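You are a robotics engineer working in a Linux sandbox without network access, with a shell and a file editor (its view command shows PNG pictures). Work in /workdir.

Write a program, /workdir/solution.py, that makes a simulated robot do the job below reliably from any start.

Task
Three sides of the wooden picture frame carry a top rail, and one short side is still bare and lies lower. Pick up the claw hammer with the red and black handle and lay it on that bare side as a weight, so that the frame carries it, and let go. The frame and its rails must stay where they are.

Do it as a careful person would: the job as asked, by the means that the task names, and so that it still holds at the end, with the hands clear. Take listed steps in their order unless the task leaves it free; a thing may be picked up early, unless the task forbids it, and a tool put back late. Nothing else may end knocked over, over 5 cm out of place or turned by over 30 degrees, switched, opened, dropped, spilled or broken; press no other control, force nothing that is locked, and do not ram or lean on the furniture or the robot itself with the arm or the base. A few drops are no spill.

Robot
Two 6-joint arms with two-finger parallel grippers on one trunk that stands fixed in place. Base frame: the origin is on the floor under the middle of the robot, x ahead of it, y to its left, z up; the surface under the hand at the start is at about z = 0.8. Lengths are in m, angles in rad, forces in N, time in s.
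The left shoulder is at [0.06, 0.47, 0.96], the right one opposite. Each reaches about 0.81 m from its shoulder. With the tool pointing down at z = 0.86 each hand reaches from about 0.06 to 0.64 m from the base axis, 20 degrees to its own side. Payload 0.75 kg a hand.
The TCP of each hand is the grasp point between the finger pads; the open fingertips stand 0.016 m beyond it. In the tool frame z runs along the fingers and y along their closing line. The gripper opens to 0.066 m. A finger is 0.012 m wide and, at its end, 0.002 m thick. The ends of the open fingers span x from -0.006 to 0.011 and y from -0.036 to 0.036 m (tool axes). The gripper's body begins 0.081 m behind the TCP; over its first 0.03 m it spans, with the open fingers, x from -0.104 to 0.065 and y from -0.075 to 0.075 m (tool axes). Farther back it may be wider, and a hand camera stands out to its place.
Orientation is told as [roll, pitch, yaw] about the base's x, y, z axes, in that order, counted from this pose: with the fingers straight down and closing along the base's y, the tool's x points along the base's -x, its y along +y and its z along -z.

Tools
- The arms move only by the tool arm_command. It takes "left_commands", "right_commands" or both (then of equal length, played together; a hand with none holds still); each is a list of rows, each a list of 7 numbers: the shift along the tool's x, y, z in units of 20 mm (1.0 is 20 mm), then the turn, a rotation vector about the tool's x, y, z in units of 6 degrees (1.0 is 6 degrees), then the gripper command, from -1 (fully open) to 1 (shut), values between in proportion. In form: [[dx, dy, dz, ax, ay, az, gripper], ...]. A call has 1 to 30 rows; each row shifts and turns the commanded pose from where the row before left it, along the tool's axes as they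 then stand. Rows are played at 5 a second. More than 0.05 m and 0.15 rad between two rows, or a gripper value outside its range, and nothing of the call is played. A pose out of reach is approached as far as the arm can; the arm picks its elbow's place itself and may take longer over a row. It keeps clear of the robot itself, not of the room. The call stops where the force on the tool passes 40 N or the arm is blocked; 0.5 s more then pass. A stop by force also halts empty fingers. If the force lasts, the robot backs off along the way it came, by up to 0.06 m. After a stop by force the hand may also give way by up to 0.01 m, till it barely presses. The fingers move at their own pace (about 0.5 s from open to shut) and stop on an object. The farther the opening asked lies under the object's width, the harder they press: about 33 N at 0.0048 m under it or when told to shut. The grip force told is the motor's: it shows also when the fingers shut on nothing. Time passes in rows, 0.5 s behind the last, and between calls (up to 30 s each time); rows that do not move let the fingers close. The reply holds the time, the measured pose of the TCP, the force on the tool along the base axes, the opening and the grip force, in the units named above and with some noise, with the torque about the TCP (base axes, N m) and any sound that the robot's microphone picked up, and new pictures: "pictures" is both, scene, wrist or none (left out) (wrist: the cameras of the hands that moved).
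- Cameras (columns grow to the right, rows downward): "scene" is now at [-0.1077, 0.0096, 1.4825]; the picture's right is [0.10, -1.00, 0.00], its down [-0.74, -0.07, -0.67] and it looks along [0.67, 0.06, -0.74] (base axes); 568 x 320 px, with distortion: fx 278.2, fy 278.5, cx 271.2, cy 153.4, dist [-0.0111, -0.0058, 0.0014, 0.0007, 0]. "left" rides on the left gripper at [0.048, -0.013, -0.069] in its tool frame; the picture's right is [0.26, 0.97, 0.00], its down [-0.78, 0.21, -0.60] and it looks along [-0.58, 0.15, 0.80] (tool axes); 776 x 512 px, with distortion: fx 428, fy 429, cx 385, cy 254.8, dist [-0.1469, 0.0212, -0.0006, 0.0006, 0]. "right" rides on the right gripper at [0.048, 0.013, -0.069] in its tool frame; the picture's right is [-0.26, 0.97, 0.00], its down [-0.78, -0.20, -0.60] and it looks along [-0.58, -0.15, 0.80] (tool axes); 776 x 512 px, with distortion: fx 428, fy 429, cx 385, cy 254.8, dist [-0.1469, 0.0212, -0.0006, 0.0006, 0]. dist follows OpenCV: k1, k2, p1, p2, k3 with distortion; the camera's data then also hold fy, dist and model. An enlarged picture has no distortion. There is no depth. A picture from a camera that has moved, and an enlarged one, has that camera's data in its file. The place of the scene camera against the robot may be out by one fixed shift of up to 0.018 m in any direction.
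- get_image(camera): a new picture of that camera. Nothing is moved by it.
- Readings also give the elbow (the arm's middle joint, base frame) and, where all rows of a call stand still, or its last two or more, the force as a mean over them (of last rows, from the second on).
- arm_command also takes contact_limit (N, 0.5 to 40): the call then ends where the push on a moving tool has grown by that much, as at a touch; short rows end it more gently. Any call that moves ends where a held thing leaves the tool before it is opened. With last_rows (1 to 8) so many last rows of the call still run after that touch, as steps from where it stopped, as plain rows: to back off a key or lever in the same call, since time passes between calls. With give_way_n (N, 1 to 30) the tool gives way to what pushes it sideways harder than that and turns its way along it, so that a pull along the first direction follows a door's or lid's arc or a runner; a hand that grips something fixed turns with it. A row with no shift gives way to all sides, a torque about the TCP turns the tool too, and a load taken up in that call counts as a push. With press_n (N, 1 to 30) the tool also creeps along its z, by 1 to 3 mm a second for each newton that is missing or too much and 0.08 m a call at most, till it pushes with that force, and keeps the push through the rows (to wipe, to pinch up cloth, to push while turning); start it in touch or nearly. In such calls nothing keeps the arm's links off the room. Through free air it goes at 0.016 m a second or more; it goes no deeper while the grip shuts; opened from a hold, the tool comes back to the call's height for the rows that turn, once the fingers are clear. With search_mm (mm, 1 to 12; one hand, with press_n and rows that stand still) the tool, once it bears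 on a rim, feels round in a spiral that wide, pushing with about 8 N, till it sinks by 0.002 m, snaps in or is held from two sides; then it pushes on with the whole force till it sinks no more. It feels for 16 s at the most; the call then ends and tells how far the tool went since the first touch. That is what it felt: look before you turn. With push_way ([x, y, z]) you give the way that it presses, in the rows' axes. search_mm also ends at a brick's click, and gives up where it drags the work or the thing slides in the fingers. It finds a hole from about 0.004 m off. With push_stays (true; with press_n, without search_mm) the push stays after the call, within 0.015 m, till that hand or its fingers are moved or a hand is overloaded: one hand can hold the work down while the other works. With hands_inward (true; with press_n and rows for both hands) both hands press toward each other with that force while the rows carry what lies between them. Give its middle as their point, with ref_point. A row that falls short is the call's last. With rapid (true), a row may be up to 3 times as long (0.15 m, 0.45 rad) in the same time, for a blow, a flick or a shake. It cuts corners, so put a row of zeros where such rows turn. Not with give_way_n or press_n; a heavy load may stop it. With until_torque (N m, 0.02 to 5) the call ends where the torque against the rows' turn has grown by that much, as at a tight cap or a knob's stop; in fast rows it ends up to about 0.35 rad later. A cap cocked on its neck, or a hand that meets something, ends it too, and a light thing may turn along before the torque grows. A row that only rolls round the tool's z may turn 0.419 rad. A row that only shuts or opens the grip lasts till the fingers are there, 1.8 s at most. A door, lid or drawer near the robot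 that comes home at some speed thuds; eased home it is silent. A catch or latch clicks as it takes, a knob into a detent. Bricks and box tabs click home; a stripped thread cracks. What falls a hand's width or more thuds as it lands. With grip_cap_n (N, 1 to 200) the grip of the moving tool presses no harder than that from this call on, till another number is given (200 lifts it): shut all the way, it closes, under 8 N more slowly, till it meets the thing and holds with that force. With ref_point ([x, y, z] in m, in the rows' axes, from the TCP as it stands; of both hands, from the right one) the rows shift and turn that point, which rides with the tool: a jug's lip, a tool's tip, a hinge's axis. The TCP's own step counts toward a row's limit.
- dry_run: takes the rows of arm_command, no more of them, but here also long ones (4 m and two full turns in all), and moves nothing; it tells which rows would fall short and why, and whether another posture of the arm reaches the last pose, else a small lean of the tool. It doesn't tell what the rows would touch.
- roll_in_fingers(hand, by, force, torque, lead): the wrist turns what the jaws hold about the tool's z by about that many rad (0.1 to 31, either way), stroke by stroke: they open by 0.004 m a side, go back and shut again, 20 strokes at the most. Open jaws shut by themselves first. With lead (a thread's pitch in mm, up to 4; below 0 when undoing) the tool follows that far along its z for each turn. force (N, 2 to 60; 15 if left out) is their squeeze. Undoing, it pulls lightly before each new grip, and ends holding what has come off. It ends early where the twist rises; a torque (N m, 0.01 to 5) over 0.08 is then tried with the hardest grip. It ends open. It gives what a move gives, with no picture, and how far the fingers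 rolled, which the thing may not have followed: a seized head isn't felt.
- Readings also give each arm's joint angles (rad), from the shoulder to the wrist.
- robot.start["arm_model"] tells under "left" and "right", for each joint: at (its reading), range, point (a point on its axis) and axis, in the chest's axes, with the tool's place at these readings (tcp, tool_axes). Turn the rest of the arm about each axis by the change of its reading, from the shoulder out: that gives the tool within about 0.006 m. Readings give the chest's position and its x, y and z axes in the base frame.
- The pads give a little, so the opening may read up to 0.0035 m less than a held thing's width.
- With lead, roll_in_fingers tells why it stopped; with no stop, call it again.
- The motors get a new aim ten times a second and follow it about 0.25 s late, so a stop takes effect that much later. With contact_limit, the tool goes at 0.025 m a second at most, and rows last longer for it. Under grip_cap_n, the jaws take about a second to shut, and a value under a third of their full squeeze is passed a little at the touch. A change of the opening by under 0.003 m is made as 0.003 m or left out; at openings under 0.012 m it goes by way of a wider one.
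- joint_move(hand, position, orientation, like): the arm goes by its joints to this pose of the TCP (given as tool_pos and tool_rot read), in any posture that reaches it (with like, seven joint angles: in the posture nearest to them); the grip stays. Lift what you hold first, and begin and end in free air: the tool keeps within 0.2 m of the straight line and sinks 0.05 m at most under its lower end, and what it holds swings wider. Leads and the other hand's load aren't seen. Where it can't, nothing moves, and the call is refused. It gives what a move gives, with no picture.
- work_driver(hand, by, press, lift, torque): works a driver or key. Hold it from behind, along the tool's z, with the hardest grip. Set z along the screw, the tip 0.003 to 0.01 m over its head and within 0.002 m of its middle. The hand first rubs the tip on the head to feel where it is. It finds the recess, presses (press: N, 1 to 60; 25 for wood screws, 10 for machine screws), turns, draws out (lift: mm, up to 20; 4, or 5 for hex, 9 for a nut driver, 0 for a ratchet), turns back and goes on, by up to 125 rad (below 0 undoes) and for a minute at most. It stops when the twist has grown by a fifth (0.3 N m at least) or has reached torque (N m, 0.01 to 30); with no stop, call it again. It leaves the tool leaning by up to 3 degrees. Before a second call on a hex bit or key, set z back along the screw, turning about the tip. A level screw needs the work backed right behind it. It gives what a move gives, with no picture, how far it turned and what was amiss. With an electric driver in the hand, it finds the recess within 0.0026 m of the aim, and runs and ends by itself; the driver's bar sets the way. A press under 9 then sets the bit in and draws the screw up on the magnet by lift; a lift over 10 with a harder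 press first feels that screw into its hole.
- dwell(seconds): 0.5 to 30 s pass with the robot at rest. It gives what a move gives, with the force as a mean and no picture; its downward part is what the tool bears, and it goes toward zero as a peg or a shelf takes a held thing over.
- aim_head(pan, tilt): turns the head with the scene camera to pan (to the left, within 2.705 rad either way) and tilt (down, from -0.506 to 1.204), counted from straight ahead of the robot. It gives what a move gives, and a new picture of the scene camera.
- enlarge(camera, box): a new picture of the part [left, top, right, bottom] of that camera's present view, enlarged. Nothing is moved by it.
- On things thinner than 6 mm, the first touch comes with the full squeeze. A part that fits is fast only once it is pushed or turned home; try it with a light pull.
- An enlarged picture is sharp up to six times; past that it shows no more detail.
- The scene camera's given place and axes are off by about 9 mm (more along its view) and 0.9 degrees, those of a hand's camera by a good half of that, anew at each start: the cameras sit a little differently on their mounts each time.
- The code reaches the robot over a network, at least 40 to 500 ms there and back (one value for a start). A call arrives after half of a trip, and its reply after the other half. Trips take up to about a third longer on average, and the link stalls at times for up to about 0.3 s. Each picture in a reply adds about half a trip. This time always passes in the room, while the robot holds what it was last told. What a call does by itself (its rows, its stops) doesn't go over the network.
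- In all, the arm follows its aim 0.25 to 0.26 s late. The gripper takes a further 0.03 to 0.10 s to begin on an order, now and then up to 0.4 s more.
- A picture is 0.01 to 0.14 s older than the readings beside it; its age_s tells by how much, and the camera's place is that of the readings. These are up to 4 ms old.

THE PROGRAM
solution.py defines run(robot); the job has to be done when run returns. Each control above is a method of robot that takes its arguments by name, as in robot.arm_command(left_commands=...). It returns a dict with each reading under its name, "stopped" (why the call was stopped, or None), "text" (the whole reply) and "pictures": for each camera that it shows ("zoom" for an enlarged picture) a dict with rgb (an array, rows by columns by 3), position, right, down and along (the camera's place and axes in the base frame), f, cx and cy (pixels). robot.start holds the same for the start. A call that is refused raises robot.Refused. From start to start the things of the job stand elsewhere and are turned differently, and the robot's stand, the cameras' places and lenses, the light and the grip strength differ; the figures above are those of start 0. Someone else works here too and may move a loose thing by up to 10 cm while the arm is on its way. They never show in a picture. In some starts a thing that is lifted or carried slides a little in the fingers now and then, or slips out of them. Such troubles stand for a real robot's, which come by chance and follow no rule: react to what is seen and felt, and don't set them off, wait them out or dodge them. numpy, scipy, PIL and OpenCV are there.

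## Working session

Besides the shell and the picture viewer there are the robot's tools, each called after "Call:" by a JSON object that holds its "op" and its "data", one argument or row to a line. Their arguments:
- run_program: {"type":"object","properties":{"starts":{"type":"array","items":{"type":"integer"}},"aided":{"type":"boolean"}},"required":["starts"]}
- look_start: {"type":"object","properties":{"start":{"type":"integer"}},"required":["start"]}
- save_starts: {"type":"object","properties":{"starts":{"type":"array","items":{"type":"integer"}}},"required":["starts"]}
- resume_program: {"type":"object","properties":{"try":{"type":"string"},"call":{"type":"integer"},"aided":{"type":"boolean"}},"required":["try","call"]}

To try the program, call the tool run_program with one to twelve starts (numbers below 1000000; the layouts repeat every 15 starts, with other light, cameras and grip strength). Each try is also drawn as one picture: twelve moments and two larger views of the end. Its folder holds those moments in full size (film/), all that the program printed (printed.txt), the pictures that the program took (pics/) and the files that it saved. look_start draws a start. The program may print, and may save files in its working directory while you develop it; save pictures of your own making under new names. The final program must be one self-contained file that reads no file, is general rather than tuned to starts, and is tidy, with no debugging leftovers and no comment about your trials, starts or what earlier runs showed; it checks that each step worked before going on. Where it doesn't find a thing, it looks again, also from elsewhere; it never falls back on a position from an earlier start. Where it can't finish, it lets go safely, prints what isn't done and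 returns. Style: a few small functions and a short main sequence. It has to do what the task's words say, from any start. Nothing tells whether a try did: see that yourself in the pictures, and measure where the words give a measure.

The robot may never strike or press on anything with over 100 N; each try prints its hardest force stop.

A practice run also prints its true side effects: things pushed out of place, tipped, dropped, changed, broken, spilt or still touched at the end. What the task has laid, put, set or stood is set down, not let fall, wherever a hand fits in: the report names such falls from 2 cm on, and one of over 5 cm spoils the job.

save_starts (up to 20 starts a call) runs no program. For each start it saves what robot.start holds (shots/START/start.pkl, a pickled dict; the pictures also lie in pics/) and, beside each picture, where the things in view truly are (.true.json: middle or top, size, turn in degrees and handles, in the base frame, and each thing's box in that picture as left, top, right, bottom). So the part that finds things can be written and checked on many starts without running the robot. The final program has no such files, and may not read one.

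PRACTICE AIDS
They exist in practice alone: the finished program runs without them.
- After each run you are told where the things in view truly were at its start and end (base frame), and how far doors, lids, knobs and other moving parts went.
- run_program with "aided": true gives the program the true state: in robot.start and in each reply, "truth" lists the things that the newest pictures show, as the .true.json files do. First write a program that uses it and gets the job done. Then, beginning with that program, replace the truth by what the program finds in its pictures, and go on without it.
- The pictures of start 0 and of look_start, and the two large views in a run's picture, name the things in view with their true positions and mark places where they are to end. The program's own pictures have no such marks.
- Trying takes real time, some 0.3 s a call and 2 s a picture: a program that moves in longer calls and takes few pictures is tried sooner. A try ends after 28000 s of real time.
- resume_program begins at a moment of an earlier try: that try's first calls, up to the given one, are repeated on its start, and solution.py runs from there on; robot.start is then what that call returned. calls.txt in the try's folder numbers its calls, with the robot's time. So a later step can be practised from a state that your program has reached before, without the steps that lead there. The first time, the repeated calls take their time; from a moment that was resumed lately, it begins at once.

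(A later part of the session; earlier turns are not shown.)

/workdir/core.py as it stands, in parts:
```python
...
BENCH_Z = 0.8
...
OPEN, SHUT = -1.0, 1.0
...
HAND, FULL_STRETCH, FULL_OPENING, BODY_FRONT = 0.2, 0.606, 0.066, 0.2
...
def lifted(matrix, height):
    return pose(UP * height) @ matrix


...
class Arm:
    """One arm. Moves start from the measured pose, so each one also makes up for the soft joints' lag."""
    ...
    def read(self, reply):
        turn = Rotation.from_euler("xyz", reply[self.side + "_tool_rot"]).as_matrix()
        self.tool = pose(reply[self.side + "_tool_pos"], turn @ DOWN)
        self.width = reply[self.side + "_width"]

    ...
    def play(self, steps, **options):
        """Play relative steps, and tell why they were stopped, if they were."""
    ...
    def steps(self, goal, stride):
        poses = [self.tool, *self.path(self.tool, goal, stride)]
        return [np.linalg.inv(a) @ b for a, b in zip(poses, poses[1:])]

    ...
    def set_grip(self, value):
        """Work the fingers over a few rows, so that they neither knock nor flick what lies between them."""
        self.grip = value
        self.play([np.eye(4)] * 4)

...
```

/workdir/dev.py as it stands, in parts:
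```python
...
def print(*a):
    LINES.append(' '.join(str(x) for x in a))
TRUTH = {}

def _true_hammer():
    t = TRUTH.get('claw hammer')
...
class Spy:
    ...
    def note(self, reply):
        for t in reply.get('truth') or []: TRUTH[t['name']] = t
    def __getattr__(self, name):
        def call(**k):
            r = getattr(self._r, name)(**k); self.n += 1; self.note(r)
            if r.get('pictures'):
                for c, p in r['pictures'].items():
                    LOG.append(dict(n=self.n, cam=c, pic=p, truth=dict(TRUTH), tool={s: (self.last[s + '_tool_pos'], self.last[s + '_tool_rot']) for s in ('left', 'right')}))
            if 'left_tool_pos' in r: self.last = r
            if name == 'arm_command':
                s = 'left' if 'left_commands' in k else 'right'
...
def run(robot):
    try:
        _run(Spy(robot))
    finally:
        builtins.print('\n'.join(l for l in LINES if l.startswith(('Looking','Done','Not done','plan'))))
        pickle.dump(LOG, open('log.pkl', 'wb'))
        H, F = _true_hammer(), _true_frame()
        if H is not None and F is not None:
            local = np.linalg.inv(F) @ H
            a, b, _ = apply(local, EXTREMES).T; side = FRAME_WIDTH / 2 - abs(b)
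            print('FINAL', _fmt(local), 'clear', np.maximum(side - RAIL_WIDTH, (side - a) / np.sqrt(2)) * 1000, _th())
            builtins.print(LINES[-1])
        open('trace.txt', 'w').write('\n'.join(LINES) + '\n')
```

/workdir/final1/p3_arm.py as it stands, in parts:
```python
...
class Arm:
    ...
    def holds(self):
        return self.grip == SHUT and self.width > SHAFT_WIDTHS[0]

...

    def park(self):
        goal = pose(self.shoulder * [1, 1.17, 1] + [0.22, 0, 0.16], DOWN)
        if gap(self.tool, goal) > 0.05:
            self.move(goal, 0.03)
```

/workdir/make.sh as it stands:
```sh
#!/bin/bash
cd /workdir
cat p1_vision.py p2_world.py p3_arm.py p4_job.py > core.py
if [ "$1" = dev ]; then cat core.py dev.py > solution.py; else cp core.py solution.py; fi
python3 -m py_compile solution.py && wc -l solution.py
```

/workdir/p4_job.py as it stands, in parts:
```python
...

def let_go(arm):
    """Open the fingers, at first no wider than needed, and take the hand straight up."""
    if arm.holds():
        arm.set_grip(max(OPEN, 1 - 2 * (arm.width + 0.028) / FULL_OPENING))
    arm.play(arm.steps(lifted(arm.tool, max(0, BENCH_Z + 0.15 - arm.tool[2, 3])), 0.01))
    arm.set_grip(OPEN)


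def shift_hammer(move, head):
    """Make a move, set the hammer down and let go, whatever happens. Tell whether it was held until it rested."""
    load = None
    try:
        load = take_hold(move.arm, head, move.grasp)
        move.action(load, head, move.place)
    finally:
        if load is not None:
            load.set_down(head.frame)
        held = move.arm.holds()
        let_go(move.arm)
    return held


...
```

Call:
{"op": "resume_program", "data": {
  "try": "runs/021_start3181",
  "call": 119,
  "aided": true
}}

```text
start 3181: the program ran to its end; ended at 124 s after 2 calls; force stops 0; side effects: frame is still touched; hammer is still touched; picture: runs/023_start3181/film.png
truly, at the start (base frame, m): claw hammer middle [0.3, -0.217, 0.813], turned -89.0 degrees; frame front side top [0.271, 0.266, 0.813], turned -92.0 degrees; long mitred rail middle [0.513, 0.065, 0.819], turned -2.0 degrees; picture frame middle [0.526, 0.255, 0.806], turned -90.0 degrees; sheet sander switch middle [0.531, -0.513, 0.969], slid to 0.0 (shut 0.0, open 0.01); pliers middle [0.284, -0.52, 0.808], turned -52.0 degrees; front paper clamp middle [0.581, -0.41, 0.819], turned to -0.0 degrees (shut 0.0, open 70.0)
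truly, at the end (base frame, m): claw hammer middle [0.255, 0.242, 0.834], turned 75.0 degrees; frame front side top [0.271, 0.266, 0.813], turned -92.0 degrees; picture frame middle [0.526, 0.255, 0.806], turned -90.0 degrees; long mitred rail middle [0.538, 0.443, 0.819], turned 177.0 degrees; sheet sander switch middle [0.531, -0.513, 0.969], slid to 0.0 (shut 0.0, open 0.01); knotty offcut middle [0.27, 0.605, 0.806], turned -89.0 degrees; pliers middle [0.284, -0.52, 0.808], turned -52.0 degrees; long mitred rail middle [0.513, 0.065, 0.819], turned -2.0 degrees; rear paper clamp middle [0.469, -0.553, 0.819], turned to -0.0 degrees (shut 0.0, open 70.0); sheet sander middle [0.525, -0.52, 0.883], turned 52.0 degrees; belt sander plug middle [0.343, 0.707, 0.812], turned 162.0 degrees; front paper clamp middle [0.581, -0.41, 0.819], turned to -0.0 degrees (shut 0.0, open 70.0)
truly, parts that move: sheet sander switch slides from 0 (shut) to 10 (open) mm: 0 at the start, 0 to 0 on the way, 0 at the end; front paper clamp turns from 0 (shut) to 70 (open) degrees: -0 at the start, -0 to -0 on the way, -0 at the end; rear paper clamp turns from 0 (shut) to 70 (open) degrees: -0 at the start, -0 to -0 on the way, -0 at the end
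time: 123.7
left_tool_pos: [0.2831, 0.3266, 0.831]
left_tool_rot: [-0.005, -0.3, -1.794]
left_contact_force: [-4.1, 0.5, -1.0]
left_torque: [-0.05, -0.43, 0.08]
left_width: 0.0216
left_grip_force: 32.1
left_joint angles: [0.349, 0.028, 0.0, 2.45, 0.482, 0.688, -1.826]
left_elbow: [0.124, 0.447, 1.2581]
right_tool_pos: [0.2783, -0.5559, 1.1178]
right_tool_rot: [0.061, -0.014, -0.005]
right_contact_force: [-0.6, 1.1, -2.4]
right_torque: [-0.05, -0.2, -0.01]
right_width: 0.0655
right_grip_force: 0.1
right_joint angles: [-0.426, -0.386, 0.0, 1.766, 0.061, 1.773, -0.412]
right_elbow: [0.008, -0.4459, 1.26]
left joints allow a turn about the tool's z of: [1.222, -4.887]
chest position: [0.0, -0.0001, 0.9598]
chest axes: [[1.0, 0.0, 0.0], [0.0, 1.0, 0.0], [0.0, 0.0, 1.0]]
head pan, tilt: [0.002, 0.902]
stopped in row 4 (left hand): the force on the tool changed by as much as was asked; the comm
{'name': 'claw hammer', 'centre': [0.255, 0.242, 0.834], 'size': [0.326, 0.132, 0.028], 'yaw': 75.0, 'tilt': 2, 'foot_top_z': [0.814, 0.855]}
{'name': 'frame front side', 'top': [0.271, 0.266, 0.813], 'size': [0.452, 0.08], 'yaw': -92.0}
{'name': 'picture frame', 'centre': [0.526, 0.255, 0.806], 'size': [0.476, 0.6, 0.013], 'yaw': -90.0, 'tilt': 0, 'foot_top_z': [0.8, 0.813]}
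{'name': 'long mitred rail', 'centre': [0.538, 0.443, 0.819], 'size': [0.582, 0.072, 0.013], 'yaw': 177.0, 'tilt': 0, 'foot_top_z': [0.813, 0.826]}
{'name': 'long mitred rail', 'centre': [0.513, 0.065, 0.819], 'size': [0.582, 0.072, 0.013], 'yaw': -2.0, 'tilt': 0, 'foot_top_z': [0.813, 0.826]}
{'name': 'claw hammer', 'centre': [0.255, 0.242, 0.834], 'size': [0.326, 0.132, 0.028], 'yaw': 75.0, 'tilt': 2, 'foot_top_z': [0.814, 0.855]}
{'name': 'frame front side', 'top': [0.271, 0.266, 0.813], 'size': [0.452, 0.08], 'yaw': -92.0}
{'name': 'picture frame', 'centre': [0.526, 0.255, 0.806], 'size': [0.476, 0.6, 0.013], 'yaw': -90.0, 'tilt': 0, 'foot_top_z': [0.8, 0.813]}
{'name': 'long mitred rail', 'centre': [0.538, 0.443, 0.819], 'size': [0.582, 0.072, 0.013], 'yaw': 177.0, 'tilt': 0, 'foot_top_z': [0.813, 0.826]}
{'name': 'long mitred rail', 'centre': [0.513, 0.065, 0.819], 'size': [0.582, 0.072, 0.013], 'yaw': -2.0, 'tilt': 0, 'foot_top_z': [0.813, 0.826]}
```

Call:
{"op": "resume_program", "data": {
  "try": "runs/021_start3181",
  "call": 120,
  "aided": true
}}

```text
start 3181: the program ran to its end; ended at 125 s after 2 calls; force stops 0; side effects: frame is still touched; picture: runs/024_start3181/film.png
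truly, at the start (base frame, m): claw hammer middle [0.3, -0.217, 0.813], turned -89.0 degrees; frame front side top [0.271, 0.266, 0.813], turned -92.0 degrees; long mitred rail middle [0.513, 0.065, 0.819], turned -2.0 degrees; picture frame middle [0.526, 0.255, 0.806], turned -90.0 degrees; sheet sander switch middle [0.531, -0.513, 0.969], slid to 0.0 (shut 0.0, open 0.01); pliers middle [0.284, -0.52, 0.808], turned -52.0 degrees; front paper clamp middle [0.581, -0.41, 0.819], turned to -0.0 degrees (shut 0.0, open 70.0)
truly, at the end (base frame, m): claw hammer middle [0.257, 0.239, 0.826], turned 75.0 degrees; frame front side top [0.276, 0.263, 0.813], turned -92.0 degrees; picture frame middle [0.531, 0.253, 0.806], turned -90.0 degrees; long mitred rail middle [0.542, 0.441, 0.819], turned 177.0 degrees; sheet sander switch middle [0.531, -0.513, 0.969], slid to 0.0 (shut 0.0, open 0.01); knotty offcut middle [0.27, 0.605, 0.806], turned -89.0 degrees; pliers middle [0.284, -0.52, 0.808], turned -52.0 degrees; rear paper clamp middle [0.469, -0.553, 0.819], turned to -0.0 degrees (shut 0.0, open 70.0); long mitred rail middle [0.518, 0.064, 0.819], turned -2.0 degrees; sheet sander middle [0.525, -0.52, 0.883], turned 52.0 degrees; belt sander plug middle [0.343, 0.707, 0.812], turned 162.0 degrees; front paper clamp middle [0.581, -0.41, 0.819], turned to -0.0 degrees (shut 0.0, open 70.0)
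truly, parts that move: sheet sander switch slides from 0 (shut) to 10 (open) mm: 0 at the start, 0 to 0 on the way, 0 at the end; front paper clamp turns from 0 (shut) to 70 (open) degrees: -0 at the start, -0 to -0 on the way, -0 at the end; rear paper clamp turns from 0 (shut) to 70 (open) degrees: -0 at the start, -0 to -0 on the way, -0 at the end
time: 125.2
left_tool_pos: [0.2806, 0.326, 0.8317]
left_tool_rot: [-0.016, -0.304, -1.796]
left_contact_force: [-2.4, 2.1, 5.6]
left_mean force: [-3.92, 2.08, 5.13]
left_torque: [-0.06, 0.28, -0.06]
left_width: 0.0491
left_grip_force: 0.1
left_joint angles: [0.351, 0.026, 0.0, 2.45, 0.482, 0.702, -1.826]
left_elbow: [0.1229, 0.4471, 1.2581]
right_tool_pos: [0.2783, -0.5559, 1.1177]
right_tool_rot: [0.061, -0.014, -0.005]
right_contact_force: [-0.3, 1.0, -1.0]
right_mean force: [-0.85, 0.94, -1.57]
right_torque: [-0.07, -0.16, -0.06]
right_width: 0.0655
right_grip_force: 0.1
right_joint angles: [-0.426, -0.386, 0.0, 1.766, 0.061, 1.773, -0.412]
right_elbow: [0.008, -0.4459, 1.26]
left joints allow a turn about the tool's z of: [1.222, -4.887]
chest position: [-0.0001, -0.0001, 0.9598]
chest axes: [[1.0, 0.0, 0.0001], [0.0, 1.0, 0.0001], [-0.0001, -0.0001, 1.0]]
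head pan, tilt: [0.002, 0.9
{'name': 'claw hammer', 'centre': [0.257, 0.239, 0.826], 'size': [0.326, 0.132, 0.028], 'yaw': 75.0, 'tilt': 1, 'foot_top_z': [0.811, 0.841]}
{'name': 'frame front side', 'top': [0.276, 0.263, 0.813], 'size': [0.452, 0.08], 'yaw': -92.0}
{'name': 'picture frame', 'centre': [0.531, 0.253, 0.806], 'size': [0.476, 0.6, 0.013], 'yaw': -90.0, 'tilt': 0, 'foot_top_z': [0.8, 0.813]}
{'name': 'long mitred rail', 'centre': [0.542, 0.441, 0.819], 'size': [0.582, 0.072, 0.013], 'yaw': 177.0, 'tilt': 0, 'foot_top_z': [0.813, 0.826]}
{'name': 'long mitred rail', 'centre': [0.518, 0.064, 0.819], 'size': [0.582, 0.072, 0.013], 'yaw': -2.0, 'tilt': 0, 'foot_top_z': [0.813, 0.826]}
{'name': 'claw hammer', 'centre': [0.257, 0.239, 0.826], 'size': [0.326, 0.132, 0.028], 'yaw': 75.0, 'tilt': 1, 'foot_top_z': [0.811, 0.841]}
{'name': 'frame front side', 'top': [0.276, 0.263, 0.813], 'size': [0.452, 0.08], 'yaw': -92.0}
{'name': 'picture frame', 'centre': [0.531, 0.253, 0.806], 'size': [0.476, 0.6, 0.013], 'yaw': -90.0, 'tilt': 0, 'foot_top_z': [0.8, 0.813]}
{'name': 'long mitred rail', 'centre': [0.542, 0.441, 0.819], 'size': [0.582, 0.072, 0.013], 'yaw': 177.0, 'tilt': 0, 'foot_top_z': [0.813, 0.826]}
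{'name': 'long mitred rail', 'centre': [0.518, 0.064, 0.819], 'size': [0.582, 0.072, 0.013], 'yaw': -2.0, 'tilt': 0, 'foot_top_z': [0.813, 0.826]}
```

```bash
cd /workdir && head -c 600 solution.py && ls runs | tail -5
```

```text
import numpy as np
def run(robot):
    s = robot.start
    print(s.get('text','')[:900])
    r = robot.get_image(camera="scene")
    for t in r.get('truth') or []:
        if 'frame' in t['name'] or 'hammer' in t['name'] or 'rail' in t['name']: print({k:v for k,v in t.items() if k!='box'})
    r = robot.get_image(camera="left")
    for t in r.get('truth') or []:
        if 'frame' in t['name'] or 'hammer' in t['name'] or 'rail' in t['name']: print({k:v for k,v in t.items() if k!='box'})
021_start7985
021_start9126
022_start3181
023_start3181
024_start3181
```

```bash
cd /workdir && sed -n 1,60p p1_vision.py && cat > exp8.py <<'E'

def show(robot, tag, r):
    T = {t['name']: t for t in r.get('truth') or []}
    print(tag, 't%.1f' % r['time'], r['left_tool_pos'], r.get('left_mean force', r['left_contact_force']), r['left_width'], T['frame front side']['top'], T['claw hammer']['centre'], T['claw hammer']['yaw'], T['claw hammer']['foot_top_z'])

class Spy:
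    def __init__(s, r): s.r = r; s.start = r.start
    def arm_command(s, **k):
        out = s.r.arm_command(**k); show(s.r, '%dr' % len(k['left_commands']), out); return out

def make_arm(robot):
    arm = Arm.__new__(Arm); arm.robot, arm.side, arm.grip, arm.attempts = Spy(robot), 'left', SHUT, []
    arm.shoulder = np.array([0.06, 0.47, 0.96]); arm.read(robot.start); robot.get_image(camera='scene')
    return arm

def run(robot):
    arm = make_arm(robot)
    w = arm.width
    arm.set_grip(1 - 2 * (w + 0.008) / FULL_OPENING)
    arm.play(arm.steps(lifted(arm.tool, 0.008), 0.004) + [np.eye(4)])
    arm.set_grip(1 - 2 * (w + 0.028) / FULL_OPENING)
    arm.play(arm.steps(lifted(arm.tool, max(0, BENCH_Z + 0.15 - arm.tool[2, 3])), 0.01))
E
cat core.py exp8.py > solution.py
```

```text
"""Lay the claw hammer on the bare short side of the picture frame.

Poses are 4 x 4 matrices in the base frame.
Hammer axes: origin on the shaft at the balance point, x toward the head, z up.
Frame axes: origin in the middle of the bare side's outer top edge, x across the frame, z up.
"""
import itertools
from collections import namedtuple

import cv2
import numpy as np
from scipy.optimize import least_squares
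from scipy.spatial.transform import Rotation

BENCH_Z = 0.8
UP = np.array([0.0, 0.0, 1.0])

PLANK = 0.013
FRAME_LENGTH, FRAME_WIDTH, SIDE_WIDTH, RAIL_WIDTH = 0.582, 0.452, 0.107, 0.072

BUTT, COLLAR, NECK, CROWN = -0.253, -0.102, 0.043, 0.073
AXIS_HEIGHT, HEAD_SPAN = 0.013, 0.069
# Cross-sections along the handle: x, half width, half thickness.
SHAFT = np.array([[COLLAR, 0.0113, 0.0088], [-0.025, 0.0103, 0.0080], [NECK, 0.0115, 0.0088]])
GRIP = np.array([[BUTT, 0.0170, 0.0128], [-0.17, 0.0162, 0.0122], [COLLAR, 0.0132, 0.0105]])
CHEEK = np.array([NECK, 0.020, 0.0135])
MIDDLE = np.array([(BUTT + CROWN) / 2, 0, 0])
EXTREMES = np.array([[BUTT, -0.017, 0], [BUTT, 0.017, 0], [NECK, HEAD_SPAN, 0], [CROWN, 0.03, 0], [CROWN, 0, 0],
                     [CROWN, -0.03, 0], [CROWN, -HEAD_SPAN, 0]])
FOOTPRINT = np.array([[x, y, 0] for x in np.linspace(BUTT, CROWN, 23) for y in np.linspace(-0.06, 0.06, 9)
                      if x > 0.025 or abs(y) < 0.035])
FRAME_CORNERS = np.array([[x, y * FRAME_WIDTH / 2, 0] for x in (0, FRAME_LENGTH) for y in (-1, 1)])

OPEN, SHUT = -1.0, 1.0
DOWN = np.diag([-1.0, 1.0, -1.0])
HAND, FULL_STRETCH, FULL_OPENING, BODY_FRONT = 0.2, 0.606, 0.066, 0.2
# The wrist's distance from the shoulder up to which an arm can raise the hammer, and can still hold it out.
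LIFT_REACH, HOLD_REACH = 0.47, 0.557
LEANS = (0.1, 0.3, 0.49)
HAND_POINTS = np.mgrid[-0.05:0.05:3j, -0.08:0.08:9j, -0.2:-0.06:6j].reshape(3, -1).T
# In tool axes: the point of the pads that is to bear on the handle, and two long edges of an open finger.
PAD = np.array([-0.0015, 0, 0.003])
FINGER_EDGES = np.array([[[-0.0022, 0.0338, 0.016], [-0.0101, 0.0338, -0.025]],
                         [[0.0086, 0.0358, 0.016], [0.0180, 0.0502, -0.025]]])
SHAFT_WIDTHS = (0.012, 0.038)
TOUCH_FORCE = 10.0
CARRY_Z = BENCH_Z + 0.068
MOST_MOVES = 40
HEAD_POSES = ((0.0, 0.9), (-0.35, 0.9), (0.35, 0.9), (0.0, 0.7))

# How far a fit may stray from its guess: shifts in m, then turns in rad.
FIXED = 1e-6
FLAT_SLACK = (0.02, 0.02, FIXED, FIXED, FIXED, 0.1)
FAR_SLACK = (0.02, 0.02, 0.012, FIXED, 0.15, 0.1)
NEAR_SLACK = (0.02, 0.02, 0.008, FIXED, 0.04, 0.1)
HELD_SLACK = (0.005, 0.002, 0.005, FIXED, 0.15, 0.02)
MOUNT_SLACK = (0.0035, 0.0035, 0.0035, 0.005, 0.005, 0.005)


# ---------------------------------------------------------------- geometry
```

Call:
{"op": "resume_program", "data": {
  "try": "runs/021_start3181",
  "call": 119,
  "aided": true
}}

```text
start 3181: the program ran to its end; ended at 131 s after 5 calls; force stops 0; side effects: none; picture: runs/025_start3181/film.png
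truly, at the start (base frame, m): claw hammer middle [0.3, -0.217, 0.813], turned -89.0 degrees; frame front side top [0.271, 0.266, 0.813], turned -92.0 degrees; long mitred rail middle [0.513, 0.065, 0.819], turned -2.0 degrees; picture frame middle [0.526, 0.255, 0.806], turned -90.0 degrees; sheet sander switch middle [0.531, -0.513, 0.969], slid to 0.0 (shut 0.0, open 0.01); pliers middle [0.284, -0.52, 0.808], turned -52.0 degrees; front paper clamp middle [0.581, -0.41, 0.819], turned to -0.0 degrees (shut 0.0, open 70.0)
truly, at the end (base frame, m): claw hammer middle [0.253, 0.241, 0.826], turned 75.0 degrees; frame front side top [0.271, 0.266, 0.813], turned -92.0 degrees; picture frame middle [0.526, 0.255, 0.806], turned -90.0 degrees; sheet sander switch middle [0.531, -0.513, 0.969], slid to 0.0 (shut 0.0, open 0.01); long mitred rail middle [0.538, 0.443, 0.819], turned 177.0 degrees; pliers middle [0.284, -0.52, 0.808], turned -52.0 degrees; knotty offcut middle [0.27, 0.605, 0.806], turned -89.0 degrees; rear paper clamp middle [0.469, -0.553, 0.819], turned to -0.0 degrees (shut 0.0, open 70.0); sheet sander middle [0.525, -0.52, 0.883], turned 52.0 degrees; long mitred rail middle [0.513, 0.065, 0.819], turned -2.0 degrees; belt sander plug middle [0.343, 0.707, 0.812], turned 162.0 degrees; front paper clamp middle [0.581, -0.41, 0.819], turned to -0.0 degrees (shut 0.0, open 70.0)
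truly, parts that move: sheet sander switch slides from 0 (shut) to 10 (open) mm: 0 at the start, 0 to 0 on the way, 0 at the end; front paper clamp turns from 0 (shut) to 70 (open) degrees: -0 at the start, -0 to -0 on the way, -0 at the end; rear paper clamp turns from 0 (shut) to 70 (open) degrees: -0 at the start, -0 to -0 on the way, -0 at the end
4r t125.3 [0.2821, 0.3263, 0.8313] [-2.07, 0.98, 0.05] 0.0297 [0.271, 0.266, 0.813] [0.254, 0.241, 0.826] 75.0 [0.811, 0.841]
4r t126.7 [0.2793, 0.3276, 0.8325] [1.3, -0.1, -11.3] 0.0299 [0.271, 0.266, 0.813] [0.253, 0.241, 0.826] 75.0 [0.811, 0.841]
4r t128.3 [0.2795, 0.3267, 0.8341] [3.08, -1.97, -9.3] 0.0499 [0.271, 0.266, 0.813] [0.253, 0.241, 0.826] 75.0 [0.811, 0.841]
12r t131.3 [0.2785, 0.3271, 0.9476] [1.9, 0.0, -9.4] 0.0499 [0.271, 0.266, 0.813] [0.253, 0.241, 0.826] 75.0 [0.811, 0.841]
```

```bash
cd /workdir && python3 - <<'E'
import re
s=open('p4_job.py').read()
old=s[s.index('def let_go(arm):'):s.index('def shift_hammer')]
new='''def let_go(arm):
    """Loosen the fingers, ease their tips off the wood lest they sweep it along, then open them and lift the hand."""
    if arm.holds():
        arm.widen(0.008)
        arm.play(arm.steps(lifted(arm.tool, 0.008), 0.004) + [np.eye(4)])
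        arm.widen(0.02)
    arm.play(arm.steps(lifted(arm.tool, max(0, BENCH_Z + 0.15 - arm.tool[2, 3])), 0.01))
    arm.set_grip(OPEN)


'''
open('p4_job.py','w').write(s.replace(old,new))
s=open('p3_arm.py').read()
s=s.replace('''    def park(self):''','''    def widen(self, room):
        self.set_grip(max(OPEN, 1 - 2 * (self.width + room) / FULL_OPENING))

    def park(self):''')
open('p3_arm.py','w').write(s)
s=open('dev.py').read()
s=s.replace('''        for t in reply.get('truth') or []: TRUTH[t['name']] = t
''','''        for t in reply.get('truth') or []:
            TRUTH[t['name']] = t
            if 'rail' in t['name'] or 'frame' in t['name']:
                c = np.array(t.get('centre', t.get('top'))); key = t['name'] + ('R' if t['name'].startswith('long') and c[1] < 0.2 else '')
                if key in WHERE and np.abs(c - WHERE[key][0]).max() > 0.0005:
                    import traceback
                    print('MOVED', key, (c - WHERE[key][0]) * 1000, 'since #%d at #%d' % (WHERE[key][1], self.n), [f.name for f in traceback.extract_stack()[-8:-2] if f.name not in ('g', '_m', 'play')])
                WHERE[key] = c, self.n
''').replace("TRUTH = {}\n","TRUTH = {}\nWHERE = {}\n").replace("startswith(('Looking','Done','Not done','plan'))","startswith(('Looking','Done','Not done'))")
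open('dev.py','w').write(s)
E
./make.sh dev
```

```text
929 solution.py
```

Call:
{"op": "run_program", "data": {
  "starts": [301,302,303,304,305,306,307,308],
  "aided": true
}}

```text
start 301: the program ran to its end; ended at 188 s after 138 calls; force stops 0; side effects: none; picture: runs/026_start301/film.png
truly, at the start (base frame, m): claw hammer middle [0.3, -0.217, 0.813], turned -89.0 degrees; frame front side top [0.271, 0.266, 0.813], turned -92.0 degrees; long mitred rail middle [0.513, 0.065, 0.819], turned -2.0 degrees; picture frame middle [0.526, 0.255, 0.806], turned -90.0 degrees; front paper clamp middle [0.581, -0.41, 0.819], turned to -0.0 degrees (shut 0.0, open 70.0); sheet sander switch middle [0.531, -0.513, 0.969], slid to 0.0 (shut 0.0, open 0.01); sheet sander middle [0.525, -0.52, 0.883], turned 52.0 degrees; pliers middle [0.284, -0.52, 0.808], turned -52.0 degrees; pencil middle [0.722, -0.25, 0.804], turned -90.0 degrees; rear paper clamp middle [0.469, -0.553, 0.819], turned to -0.0 degrees (shut 0.0, open 70.0); long mitred rail middle [0.538, 0.443, 0.819], turned 177.0 degrees
truly, at the end (base frame, m): claw hammer middle [0.254, 0.244, 0.826], turned 75.0 degrees; frame front side top [0.271, 0.266, 0.813], turned -92.0 degrees; sheet sander switch middle [0.531, -0.513, 0.969], slid to 0.0 (shut 0.0, open 0.01); pliers middle [0.284, -0.52, 0.808], turned -52.0 degrees; knotty offcut middle [0.27, 0.605, 0.806], turned -89.0 degrees; belt sander plug middle [0.343, 0.707, 0.812], turned 162.0 degrees; rear paper clamp middle [0.469, -0.553, 0.819], turned to -0.0 degrees (shut 0.0, open 70.0); sheet sander middle [0.525, -0.52, 0.883], turned 52.0 degrees; long mitred rail middle [0.538, 0.443, 0.819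], turned 177.0 degrees; belt sander cord middle [0.461, 0.781, 0.809]
truly, parts that move: front paper clamp turns from 0 (shut) to 70 (open) degrees: -0 at the start, -0 to -0 on the way, -0 at the end; sheet sander switch slides from 0 (shut) to 10 (open) mm: 0 at the start, 0 to 0 on the way, 0 at the end; rear paper clamp turns from 0 (shut) to 70 (open) degrees: -0 at the start, -0 to -0 on the way, -0 at the end
Done: the hammer lies on the frame's bare side.
FINAL (47 64 13 y77.0 p0.0) clear [23.3 52.1 80.9 34.8 18.9 25.3 34.1] TRUE (281 330 826 y75.0 p0.0) tilt 1 z[0.811, 0.841]

start 302: the program ran to its end; ended at 90 s after 69 calls; force stops 0; side effects: none; picture: runs/026_start302/film.png
truly, at the start (base frame, m): claw hammer middle [0.309, -0.309, 0.813], turned -88.0 degrees; frame front side top [0.321, 0.166, 0.813], turned -92.0 degrees; long mitred rail middle [0.563, -0.035, 0.819], turned -2.0 degrees; picture frame middle [0.576, 0.155, 0.806], turned -90.0 degrees; sheet sander switch middle [0.581, -0.613, 0.969], slid to 0.0 (shut 0.0, open 0.01); pliers middle [0.335, -0.62, 0.808], turned -52.0 degrees; sheet sander middle [0.575, -0.62, 0.883], turned 52.0 degrees; rear paper clamp middle [0.52, -0.653, 0.819], turned to -0.0 degrees (shut 0.0, open 70.0); front paper clamp middle [0.631, -0.51, 0.819], turned to -0.0 degrees (shut 0.0, open 70.0)
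truly, at the end (base frame, m): claw hammer middle [0.327, 0.194, 0.826], turned -81.0 degrees; frame front side top [0.321, 0.166, 0.813], turned -92.0 degrees; knotty offcut middle [0.32, 0.505, 0.806], turned -89.0 degrees; pliers middle [0.335, -0.62, 0.808], turned -52.0 degrees; belt sander plug middle [0.393, 0.608, 0.812], turned 162.0 degrees; sheet sander switch middle [0.581, -0.613, 0.969], slid to 0.0 (shut 0.0, open 0.01); black dust bag middle [0.316, 0.792, 0.819]; rear paper clamp middle [0.52, -0.653, 0.819], turned to -0.0 degrees (shut 0.0, open 70.0); belt sander cord middle [0.51, 0.681, 0.809]; sheet sander middle [0.575, -0.62, 0.883], turned 52.0 degrees
truly, parts that move: sheet sander switch slides from 0 (shut) to 10 (open) mm: 0 at the start, 0 to 0 on the way, 0 at the end; rear paper clamp turns from 0 (shut) to 70 (open) degrees: -0 at the start, -0 to -0 on the way, -0 at the end; front paper clamp turns from 0 (shut) to 70 (open) degrees: -0 at the start, -0 to -0 on the way, -0 at the end
Done: the hammer lies on the frame's bare side.
FINAL (59 -61 13 y-79.0 p0.0) clear [33.9  5.7 64.1 27.2 21.5 31.5 53.3] TRUE (338 105 826 y-81.0 p0.0) tilt 1 z[0.811, 0.841]

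start 303: the program ran to its end; ended at 175 s after 139 calls; force stops 0; side effects: none; picture: runs/026_start303/film.png
truly, at the start (base frame, m): claw hammer middle [0.461, -0.092, 0.813], turned -5.0 degrees; frame front side top [0.271, 0.266, 0.813], turned -92.0 degrees; picture frame middle [0.526, 0.255, 0.806], turned -90.0 degrees; long mitred rail middle [0.513, 0.065, 0.819], turned -2.0 degrees; long mitred rail middle [0.538, 0.443, 0.819], turned 177.0 degrees
truly, at the end (base frame, m): claw hammer middle [0.267, 0.249, 0.826], turned 79.0 degrees; frame front side top [0.271, 0.266, 0.813], turned -92.0 degrees; sheet sander switch middle [0.531, -0.513, 0.969], slid to 0.0 (shut 0.0, open 0.01); pliers middle [0.284, -0.52, 0.808], turned -52.0 degrees; knotty offcut middle [0.27, 0.605, 0.806], turned -89.0 degrees; belt sander plug middle [0.343, 0.707, 0.812], turned 162.0 degrees; rear paper clamp middle [0.469, -0.553, 0.819], turned to -0.0 degrees (shut 0.0, open 70.0); sheet sander middle [0.525, -0.52, 0.883], turned 52.0 degrees; long mitred rail middle [0.538, 0.443, 0.819], turned 177.0 degrees; belt sander cord middle [0.461, 0.781, 0.809]; front paper clamp middle [0.581, -0.41, 0.819], turned to -0.0 degrees (shut 0.0, open 70.0)
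truly, parts that move: sheet sander switch slides from 0 (shut) to 10 (open) mm: 0 at the start, 0 to 0 on the way, 0 at the end; rear paper clamp turns from 0 (shut) to 70 (open) degrees: -0 at the start, -0 to -0 on the way, -0 at the end; front paper clamp turns from 0 (shut) to 70 (open) degrees: -0 at the start, -0 to -0 on the way, -0 at the end
Done: the hammer lies on the frame's bare side.
FINAL (54 71 13 y81.0 p0.0) clear [ 9.4 36.9 76.9 29.7 12.1 15.4 21.5] TRUE (288 337 826 y79.0 p0.0) tilt 1 z[0.811, 0.841]

start 304: the program ran to its end; ended at 127 s after 111 calls; force stops 0; side effects: none; picture: runs/026_start304/film.png
truly, at the start (base frame, m): claw hammer middle [0.356, -0.229, 0.813], turned -109.0 degrees; frame front side top [0.271, 0.216, 0.813], turned -92.0 degrees; long mitred rail middle [0.513, 0.015, 0.819], turned -2.0 degrees; picture frame middle [0.526, 0.205, 0.806], turned -90.0 degrees; long mitred rail middle [0.538, 0.393, 0.819], turned 177.0 degrees
truly, at the end (base frame, m): claw hammer middle [0.27, 0.241, 0.826], turned -80.0 degrees; frame front side top [0.271, 0.216, 0.813], turned -92.0 degrees; sheet sander switch middle [0.531, -0.563, 0.969], slid to 0.0 (shut 0.0, open 0.01); pliers middle [0.284, -0.57, 0.808], turned -52.0 degrees; knotty offcut middle [0.27, 0.555, 0.806], turned -89.0 degrees; belt sander plug middle [0.343, 0.657, 0.812], turned 162.0 degrees; rear paper clamp middle [0.469, -0.603, 0.819], turned to -0.0 degrees (shut 0.0, open 70.0); sheet sander middle [0.525, -0.57, 0.883], turned 52.0 degrees; belt sander cord middle [0.46, 0.731, 0.809]; black dust bag middle [0.266, 0.842, 0.819]; long mitred rail middle [0.538, 0.393, 0.819], turned 177.0 degrees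; front paper clamp middle [0.581, -0.46, 0.819], turned to -0.0 degrees (shut 0.0, open 70.0)
truly, parts that move: sheet sander switch slides from 0 (shut) to 10 (open) mm: 0 at the start, 0 to 0 on the way, 0 at the end; rear paper clamp turns from 0 (shut) to 70 (open) degrees: -0 at the start, -0 to -0 on the way, -0 at the end; front paper clamp turns from 0 (shut) to 70 (open) degrees: -0 at the start, -0 to -0 on the way, -0 at the end
Done: the hammer lies on the frame's bare side.
FINAL (53 -64 13 y-78.0 p0.0) clear [43.6 15.1 62.5 25.  18.8 32.  53.3] TRUE (282 152 826 y-80.0 p0.0) tilt 1 z[0.811, 0.841]

start 305: the program ran to its end; ended at 181 s after 158 calls; force stops 0; side effects: none; picture: runs/026_start305/film.png
truly, at the start (base frame, m): claw hammer middle [0.332, -0.246, 0.813], turned -93.0 degrees; frame front side top [0.321, 0.216, 0.813], turned -92.0 degrees; long mitred rail middle [0.563, 0.015, 0.819], turned -2.0 degrees; sheet sander switch middle [0.581, -0.563, 0.969], slid to 0.0 (shut 0.0, open 0.01); picture frame middle [0.576, 0.205, 0.806], turned -90.0 degrees; sheet sander middle [0.575, -0.57, 0.883], turned 52.0 degrees; front paper clamp middle [0.631, -0.46, 0.819], turned to -0.0 degrees (shut 0.0, open 70.0); pliers middle [0.334, -0.57, 0.808], turned -52.0 degrees; rear paper clamp middle [0.519, -0.603, 0.819], turned to -0.0 degrees (shut 0.0, open 70.0)
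truly, at the end (base frame, m): claw hammer middle [0.306, 0.195, 0.826], turned 76.0 degrees; frame front side top [0.321, 0.216, 0.813], turned -92.0 degrees; pliers middle [0.334, -0.57, 0.808], turned -52.0 degrees; knotty offcut middle [0.32, 0.555, 0.806], turned -89.0 degrees; sheet sander switch middle [0.581, -0.563, 0.969], slid to 0.0 (shut 0.0, open 0.01); belt sander plug middle [0.393, 0.657, 0.812], turned 162.0 degrees; rear paper clamp middle [0.519, -0.603, 0.819], turned to -0.0 degrees (shut 0.0, open 70.0); sheet sander middle [0.575, -0.57, 0.883], turned 52.0 degrees; black dust bag middle [0.316, 0.842, 0.819]; belt sander cord middle [0.51, 0.731, 0.809]
truly, parts that move: sheet sander switch slides from 0 (shut) to 10 (open) mm: 0 at the start, 0 to 0 on the way, 0 at the end; front paper clamp turns from 0 (shut) to 70 (open) degrees: -0 at the start, -0 to -0 on the way, -0 at the end; rear paper clamp turns from 0 (shut) to 70 (open) degrees: -0 at the start, -0 to -0 on the way, -0 at the end
Looking again: the hammer has slid in the fingers.
Done: the hammer lies on the frame's bare side.
FINAL (48 66 13 y78.0 p0.0) clear [20.4 48.9 80.9 34.5 18.2 23.  31.1] TRUE (331 281 826 y76.0 p0.0) tilt 1 z[0.811, 0.841]

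start 306: the program ran to its end; ended at 212 s after 175 calls; force stops 0; side effects: none; picture: runs/026_start306/film.png
truly, at the start (base frame, m): claw hammer middle [0.472, -0.163, 0.813], turned -46.0 degrees; frame front side top [0.271, 0.266, 0.813], turned -92.0 degrees; long mitred rail middle [0.513, 0.065, 0.819], turned -2.0 degrees; picture frame middle [0.526, 0.255, 0.806], turned -90.0 degrees; front paper clamp middle [0.581, -0.41, 0.819], turned to -0.0 degrees (shut 0.0, open 70.0); long mitred rail middle [0.538, 0.443, 0.819], turned 177.0 degrees; sheet sander switch middle [0.531, -0.513, 0.969], slid to 0.0 (shut 0.0, open 0.01); pliers middle [0.285, -0.52, 0.808], turned -52.0 degrees
truly, at the end (base frame, m): claw hammer middle [0.259, 0.244, 0.826], turned 75.0 degrees; frame front side top [0.271, 0.266, 0.813], turned -92.0 degrees; sheet sander switch middle [0.531, -0.513, 0.969], slid to 0.0 (shut 0.0, open 0.01); pliers middle [0.285, -0.52, 0.808], turned -52.0 degrees; knotty offcut middle [0.27, 0.605, 0.806], turned -89.0 degrees; belt sander plug middle [0.343, 0.708, 0.812], turned 162.0 degrees; rear paper clamp middle [0.47, -0.553, 0.819], turned to -0.0 degrees (shut 0.0, open 70.0); sheet sander middle [0.525, -0.52, 0.883], turned 52.0 degrees; long mitred rail middle [0.538, 0.443, 0.819], turned 177.0 degrees; belt sander cord middle [0.46, 0.781, 0.809]; front paper clamp middle [0.581, -0.41, 0.819], turned to -0.0 degrees (shut 0.0, open 70.0)
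truly, parts that move: front paper clamp turns from 0 (shut) to 70 (open) degrees: -0 at the start, -0 to -0 on the way, -0 at the end; sheet sander switch slides from 0 (shut) to 10 (open) mm: 0 at the start, 0 to 0 on the way, 0 at the end; rear paper clamp turns from 0 (shut) to 70 (open) degrees: -0 at the start, -0 to -0 on the way, -0 at the end
Looking again: the hammer has slid in the fingers.
Done: the hammer lies on the frame's bare side.
FINAL (52 65 13 y77.0 p0.0) clear [19.9 48.7 77.2 31.1 18.4 25.1 33.9] TRUE (286 330 826 y75.0 p0.0) tilt 1 z[0.811, 0.841]

start 307: the program ran to its end; ended at 197 s after 154 calls; force stops 0; side effects: none; picture: runs/026_start307/film.png
truly, at the start (base frame, m): claw hammer middle [0.477, -0.231, 0.813], turned -82.0 degrees; frame front side top [0.271, 0.216, 0.813], turned -92.0 degrees; long mitred rail middle [0.513, 0.015, 0.819], turned -2.0 degrees; picture frame middle [0.526, 0.205, 0.806], turned -90.0 degrees; front paper clamp middle [0.581, -0.46, 0.819], turned to -0.0 degrees (shut 0.0, open 70.0); sheet sander switch middle [0.531, -0.563, 0.969], slid to 0.0 (shut 0.0, open 0.01); sheet sander middle [0.525, -0.57, 0.883], turned 52.0 degrees; long mitred rail middle [0.538, 0.393, 0.819], turned 177.0 degrees; pencil middle [0.722, -0.3, 0.804], turned -90.0 degrees; pliers middle [0.284, -0.57, 0.808], turned -52.0 degrees
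truly, at the end (base frame, m): claw hammer middle [0.273, 0.237, 0.826], turned -80.0 degrees; frame front side top [0.271, 0.216, 0.813], turned -92.0 degrees; sheet sander switch middle [0.531, -0.563, 0.969], slid to 0.0 (shut 0.0, open 0.01); pliers middle [0.284, -0.57, 0.808], turned -52.0 degrees; knotty offcut middle [0.27, 0.555, 0.806], turned -89.0 degrees; belt sander plug middle [0.343, 0.657, 0.812], turned 162.0 degrees; rear paper clamp middle [0.469, -0.603, 0.819], turned to -0.0 degrees (shut 0.0, open 70.0); sheet sander middle [0.525, -0.57, 0.883], turned 52.0 degrees; belt sander cord middle [0.46, 0.731, 0.809]; long mitred rail middle [0.538, 0.393, 0.819], turned 177.0 degrees; black dust bag middle [0.266, 0.842, 0.819]; front paper clamp middle [0.581, -0.46, 0.819], turned to -0.0 degrees (shut 0.0, open 70.0)
truly, parts that move: front paper clamp turns from 0 (shut) to 70 (open) degrees: -0 at the start, -0 to -0 on the way, -0 at the end; sheet sander switch slides from 0 (shut) to 10 (open) mm: 0 at the start, 0 to 0 on the way, 0 at the end; rear paper clamp turns from 0 (shut) to 70 (open) degrees: -0 at the start, -0 to -0 on the way, -0 at the end
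Looking again: the hammer has slid in the fingers.
Done: the hammer lies on the frame's bare side.
FINAL (57 -68 13 y-78.0 p0.0) clear [44.2 15.6 58.6 21.1 14.9 27.1 48.3] TRUE (285 148 826 y-80.0 p0.0) tilt 1 z[0.811, 0.841]

start 308: the program ran to its end; ended at 153 s after 113 calls; force stops 0; side effects: none; picture: runs/026_start308/film.png
truly, at the start (base frame, m): claw hammer middle [0.458, -0.217, 0.813], turned -81.0 degrees; frame front side top [0.271, 0.216, 0.813], turned -92.0 degrees; long mitred rail middle [0.513, 0.015, 0.819], turned -2.0 degrees; picture frame middle [0.526, 0.205, 0.806], turned -90.0 degrees; sheet sander switch middle [0.531, -0.563, 0.969], slid to 0.0 (shut 0.0, open 0.01); long mitred rail middle [0.538, 0.393, 0.819], turned 177.0 degrees; front paper clamp middle [0.581, -0.46, 0.819], turned to -0.0 degrees (shut 0.0, open 70.0); sheet sander middle [0.525, -0.57, 0.883], turned 52.0 degrees; pliers middle [0.284, -0.57, 0.808], turned -52.0 degrees
truly, at the end (base frame, m): claw hammer middle [0.27, 0.24, 0.826], turned -81.0 degrees; frame front side top [0.268, 0.217, 0.813], turned -93.0 degrees; sheet sander switch middle [0.531, -0.563, 0.969], slid to 0.0 (shut 0.0, open 0.01); pliers middle [0.284, -0.57, 0.808], turned -52.0 degrees; knotty offcut middle [0.27, 0.555, 0.806], turned -89.0 degrees; belt sander plug middle [0.343, 0.657, 0.812], turned 162.0 degrees; rear paper clamp middle [0.469, -0.603, 0.819], turned to -0.0 degrees (shut 0.0, open 70.0); sheet sander middle [0.525, -0.57, 0.883], turned 52.0 degrees; belt sander cord middle [0.46, 0.731, 0.809]; black dust bag middle [0.266, 0.842, 0.819]; long mitred rail middle [0.535, 0.393, 0.819], turned 177.0 degrees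; front paper clamp middle [0.581, -0.46, 0.819], turned to -0.0 degrees (shut 0.0, open 70.0)
truly, parts that move: sheet sander switch slides from 0 (shut) to 10 (open) mm: 0 at the start, 0 to 0 on the way, 0 at the end; front paper clamp turns from 0 (shut) to 70 (open) degrees: -0 at the start, -0 to -0 on the way, -0 at the end; rear paper clamp turns from 0 (shut) to 70 (open) degrees: -0 at the start, -0 to -0 on the way, -0 at the end
Done: the hammer lies on the frame's bare side.
FINAL (56 -66 13 y-78.0 p0.0) clear [43.1 14.5 60.6 23.1 16.9 28.8 50.1] TRUE (281 151 826 y-81.0 p0.0) tilt 1 z[0.811, 0.841]
```

```bash
cd /workdir && for d in runs/026_*; do echo $d; grep -E "^MOVED|^plan" $d/trace.txt | cut -c1-170; done
```

```text
runs/026_start301
plan carry right facing 1 lean 0.49 along -0.00 to (266 120 834 y82.2 p-0.0) strain 0.440 0.533 over -0.027
plan carry left facing -1 lean 0.30 along 0.00 to (281 321 826 y75.3 p0.0) strain 0.440 0.440 over -0.030
runs/026_start302
plan carry right facing -1 lean 0.49 along 0.00 to (333 99 826 y-79.9 p-0.0) strain 0.440 0.558 over -0.003
runs/026_start303
plan drag right facing 1 lean 0.30 along -0.14 to (468 -167 813 y-5.5 p-0.0) strain 0.480 0.440 over -0.015
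plan carry right facing 1 lean 0.49 along -0.00 to (274 127 834 y82.5 p0.0) strain 0.450 0.542 over -0.019
plan carry left facing -1 lean 0.30 along 0.00 to (287 328 826 y75.5 p0.0) strain 0.440 0.440 over -0.030
runs/026_start304
plan carry right facing -1 lean 0.49 along 0.00 to (293 85 839 y-90.3 p0.0) strain 0.440 0.517 over -0.030
plan carry left facing 1 lean 0.30 along -0.00 to (278 143 826 y-81.3 p0.0) strain 0.440 0.440 over -0.030
runs/026_start305
plan carry right facing 1 lean 0.49 along -0.00 to (323 77 834 y82.1 p-0.0) strain 0.440 0.518 over -0.030
plan carry right facing 1 lean 0.49 along -0.00 to (323 76 834 y82.1 p0.0) strain 0.440 0.518 over -0.030
plan carry left facing -1 lean 0.30 along 0.00 to (338 278 826 y75.1 p0.0) strain 0.440 0.440 over -0.030
runs/026_start306
plan drag right facing 1 lean 0.30 along -0.00 to (465 -245 813 y-45.3 p-0.0) strain 0.519 0.454 over -0.009
plan carry right facing 1 lean 0.49 along -0.00 to (272 133 834 y83.1 p-0.0) strain 0.452 0.548 over -0.013
plan carry left facing -1 lean 0.30 along 0.00 to (284 335 826 y76.2 p-0.0) strain 0.440 0.440 over -0.030
plan carry left facing 1 lean 0.30 along -0.00 to (283 335 826 y76.1 p-0.0) strain 0.440 0.440 over -0.030
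runs/026_start307
plan carry right facing -1 lean 0.49 along 0.00 to (294 84 839 y-89.2 p-0.0) strain 0.440 0.517 over -0.030
plan carry right facing -1 lean 0.49 along 0.00 to (294 84 839 y-89.1 p0.0) strain 0.440 0.517 over -0.030
plan carry left facing 1 lean 0.30 along -0.00 to (278 142 826 y-80.1 p0.0) strain 0.440 0.440 over -0.030
runs/026_start308
plan carry right facing -1 lean 0.49 along 0.00 to (299 89 839 y-89.6 p-0.0) strain 0.440 0.524 over -0.030
plan carry left facing 1 lean 0.30 along -0.00 to (284 148 826 y-80.6 p-0.0) strain 0.440 0.440 over -0.030
MOVED frame front side [-3.  1.  0.] since #78 at #79 ['run', 'run', 'shift_hammer', 'take_hold', 'set_grip']
MOVED long mitred railR [-4.  0.  0.] since #78 at #79 ['run', 'run', 'shift_hammer', 'take_hold', 'set_grip']
MOVED picture frame [-4.  0.  0.] since #78 at #79 ['run', 'run', 'shift_hammer', 'take_hold', 'set_grip']
MOVED long mitred rail [-3.  0.  0.] since #78 at #79 ['run', 'run', 'shift_hammer', 'take_hold', 'set_grip']
```

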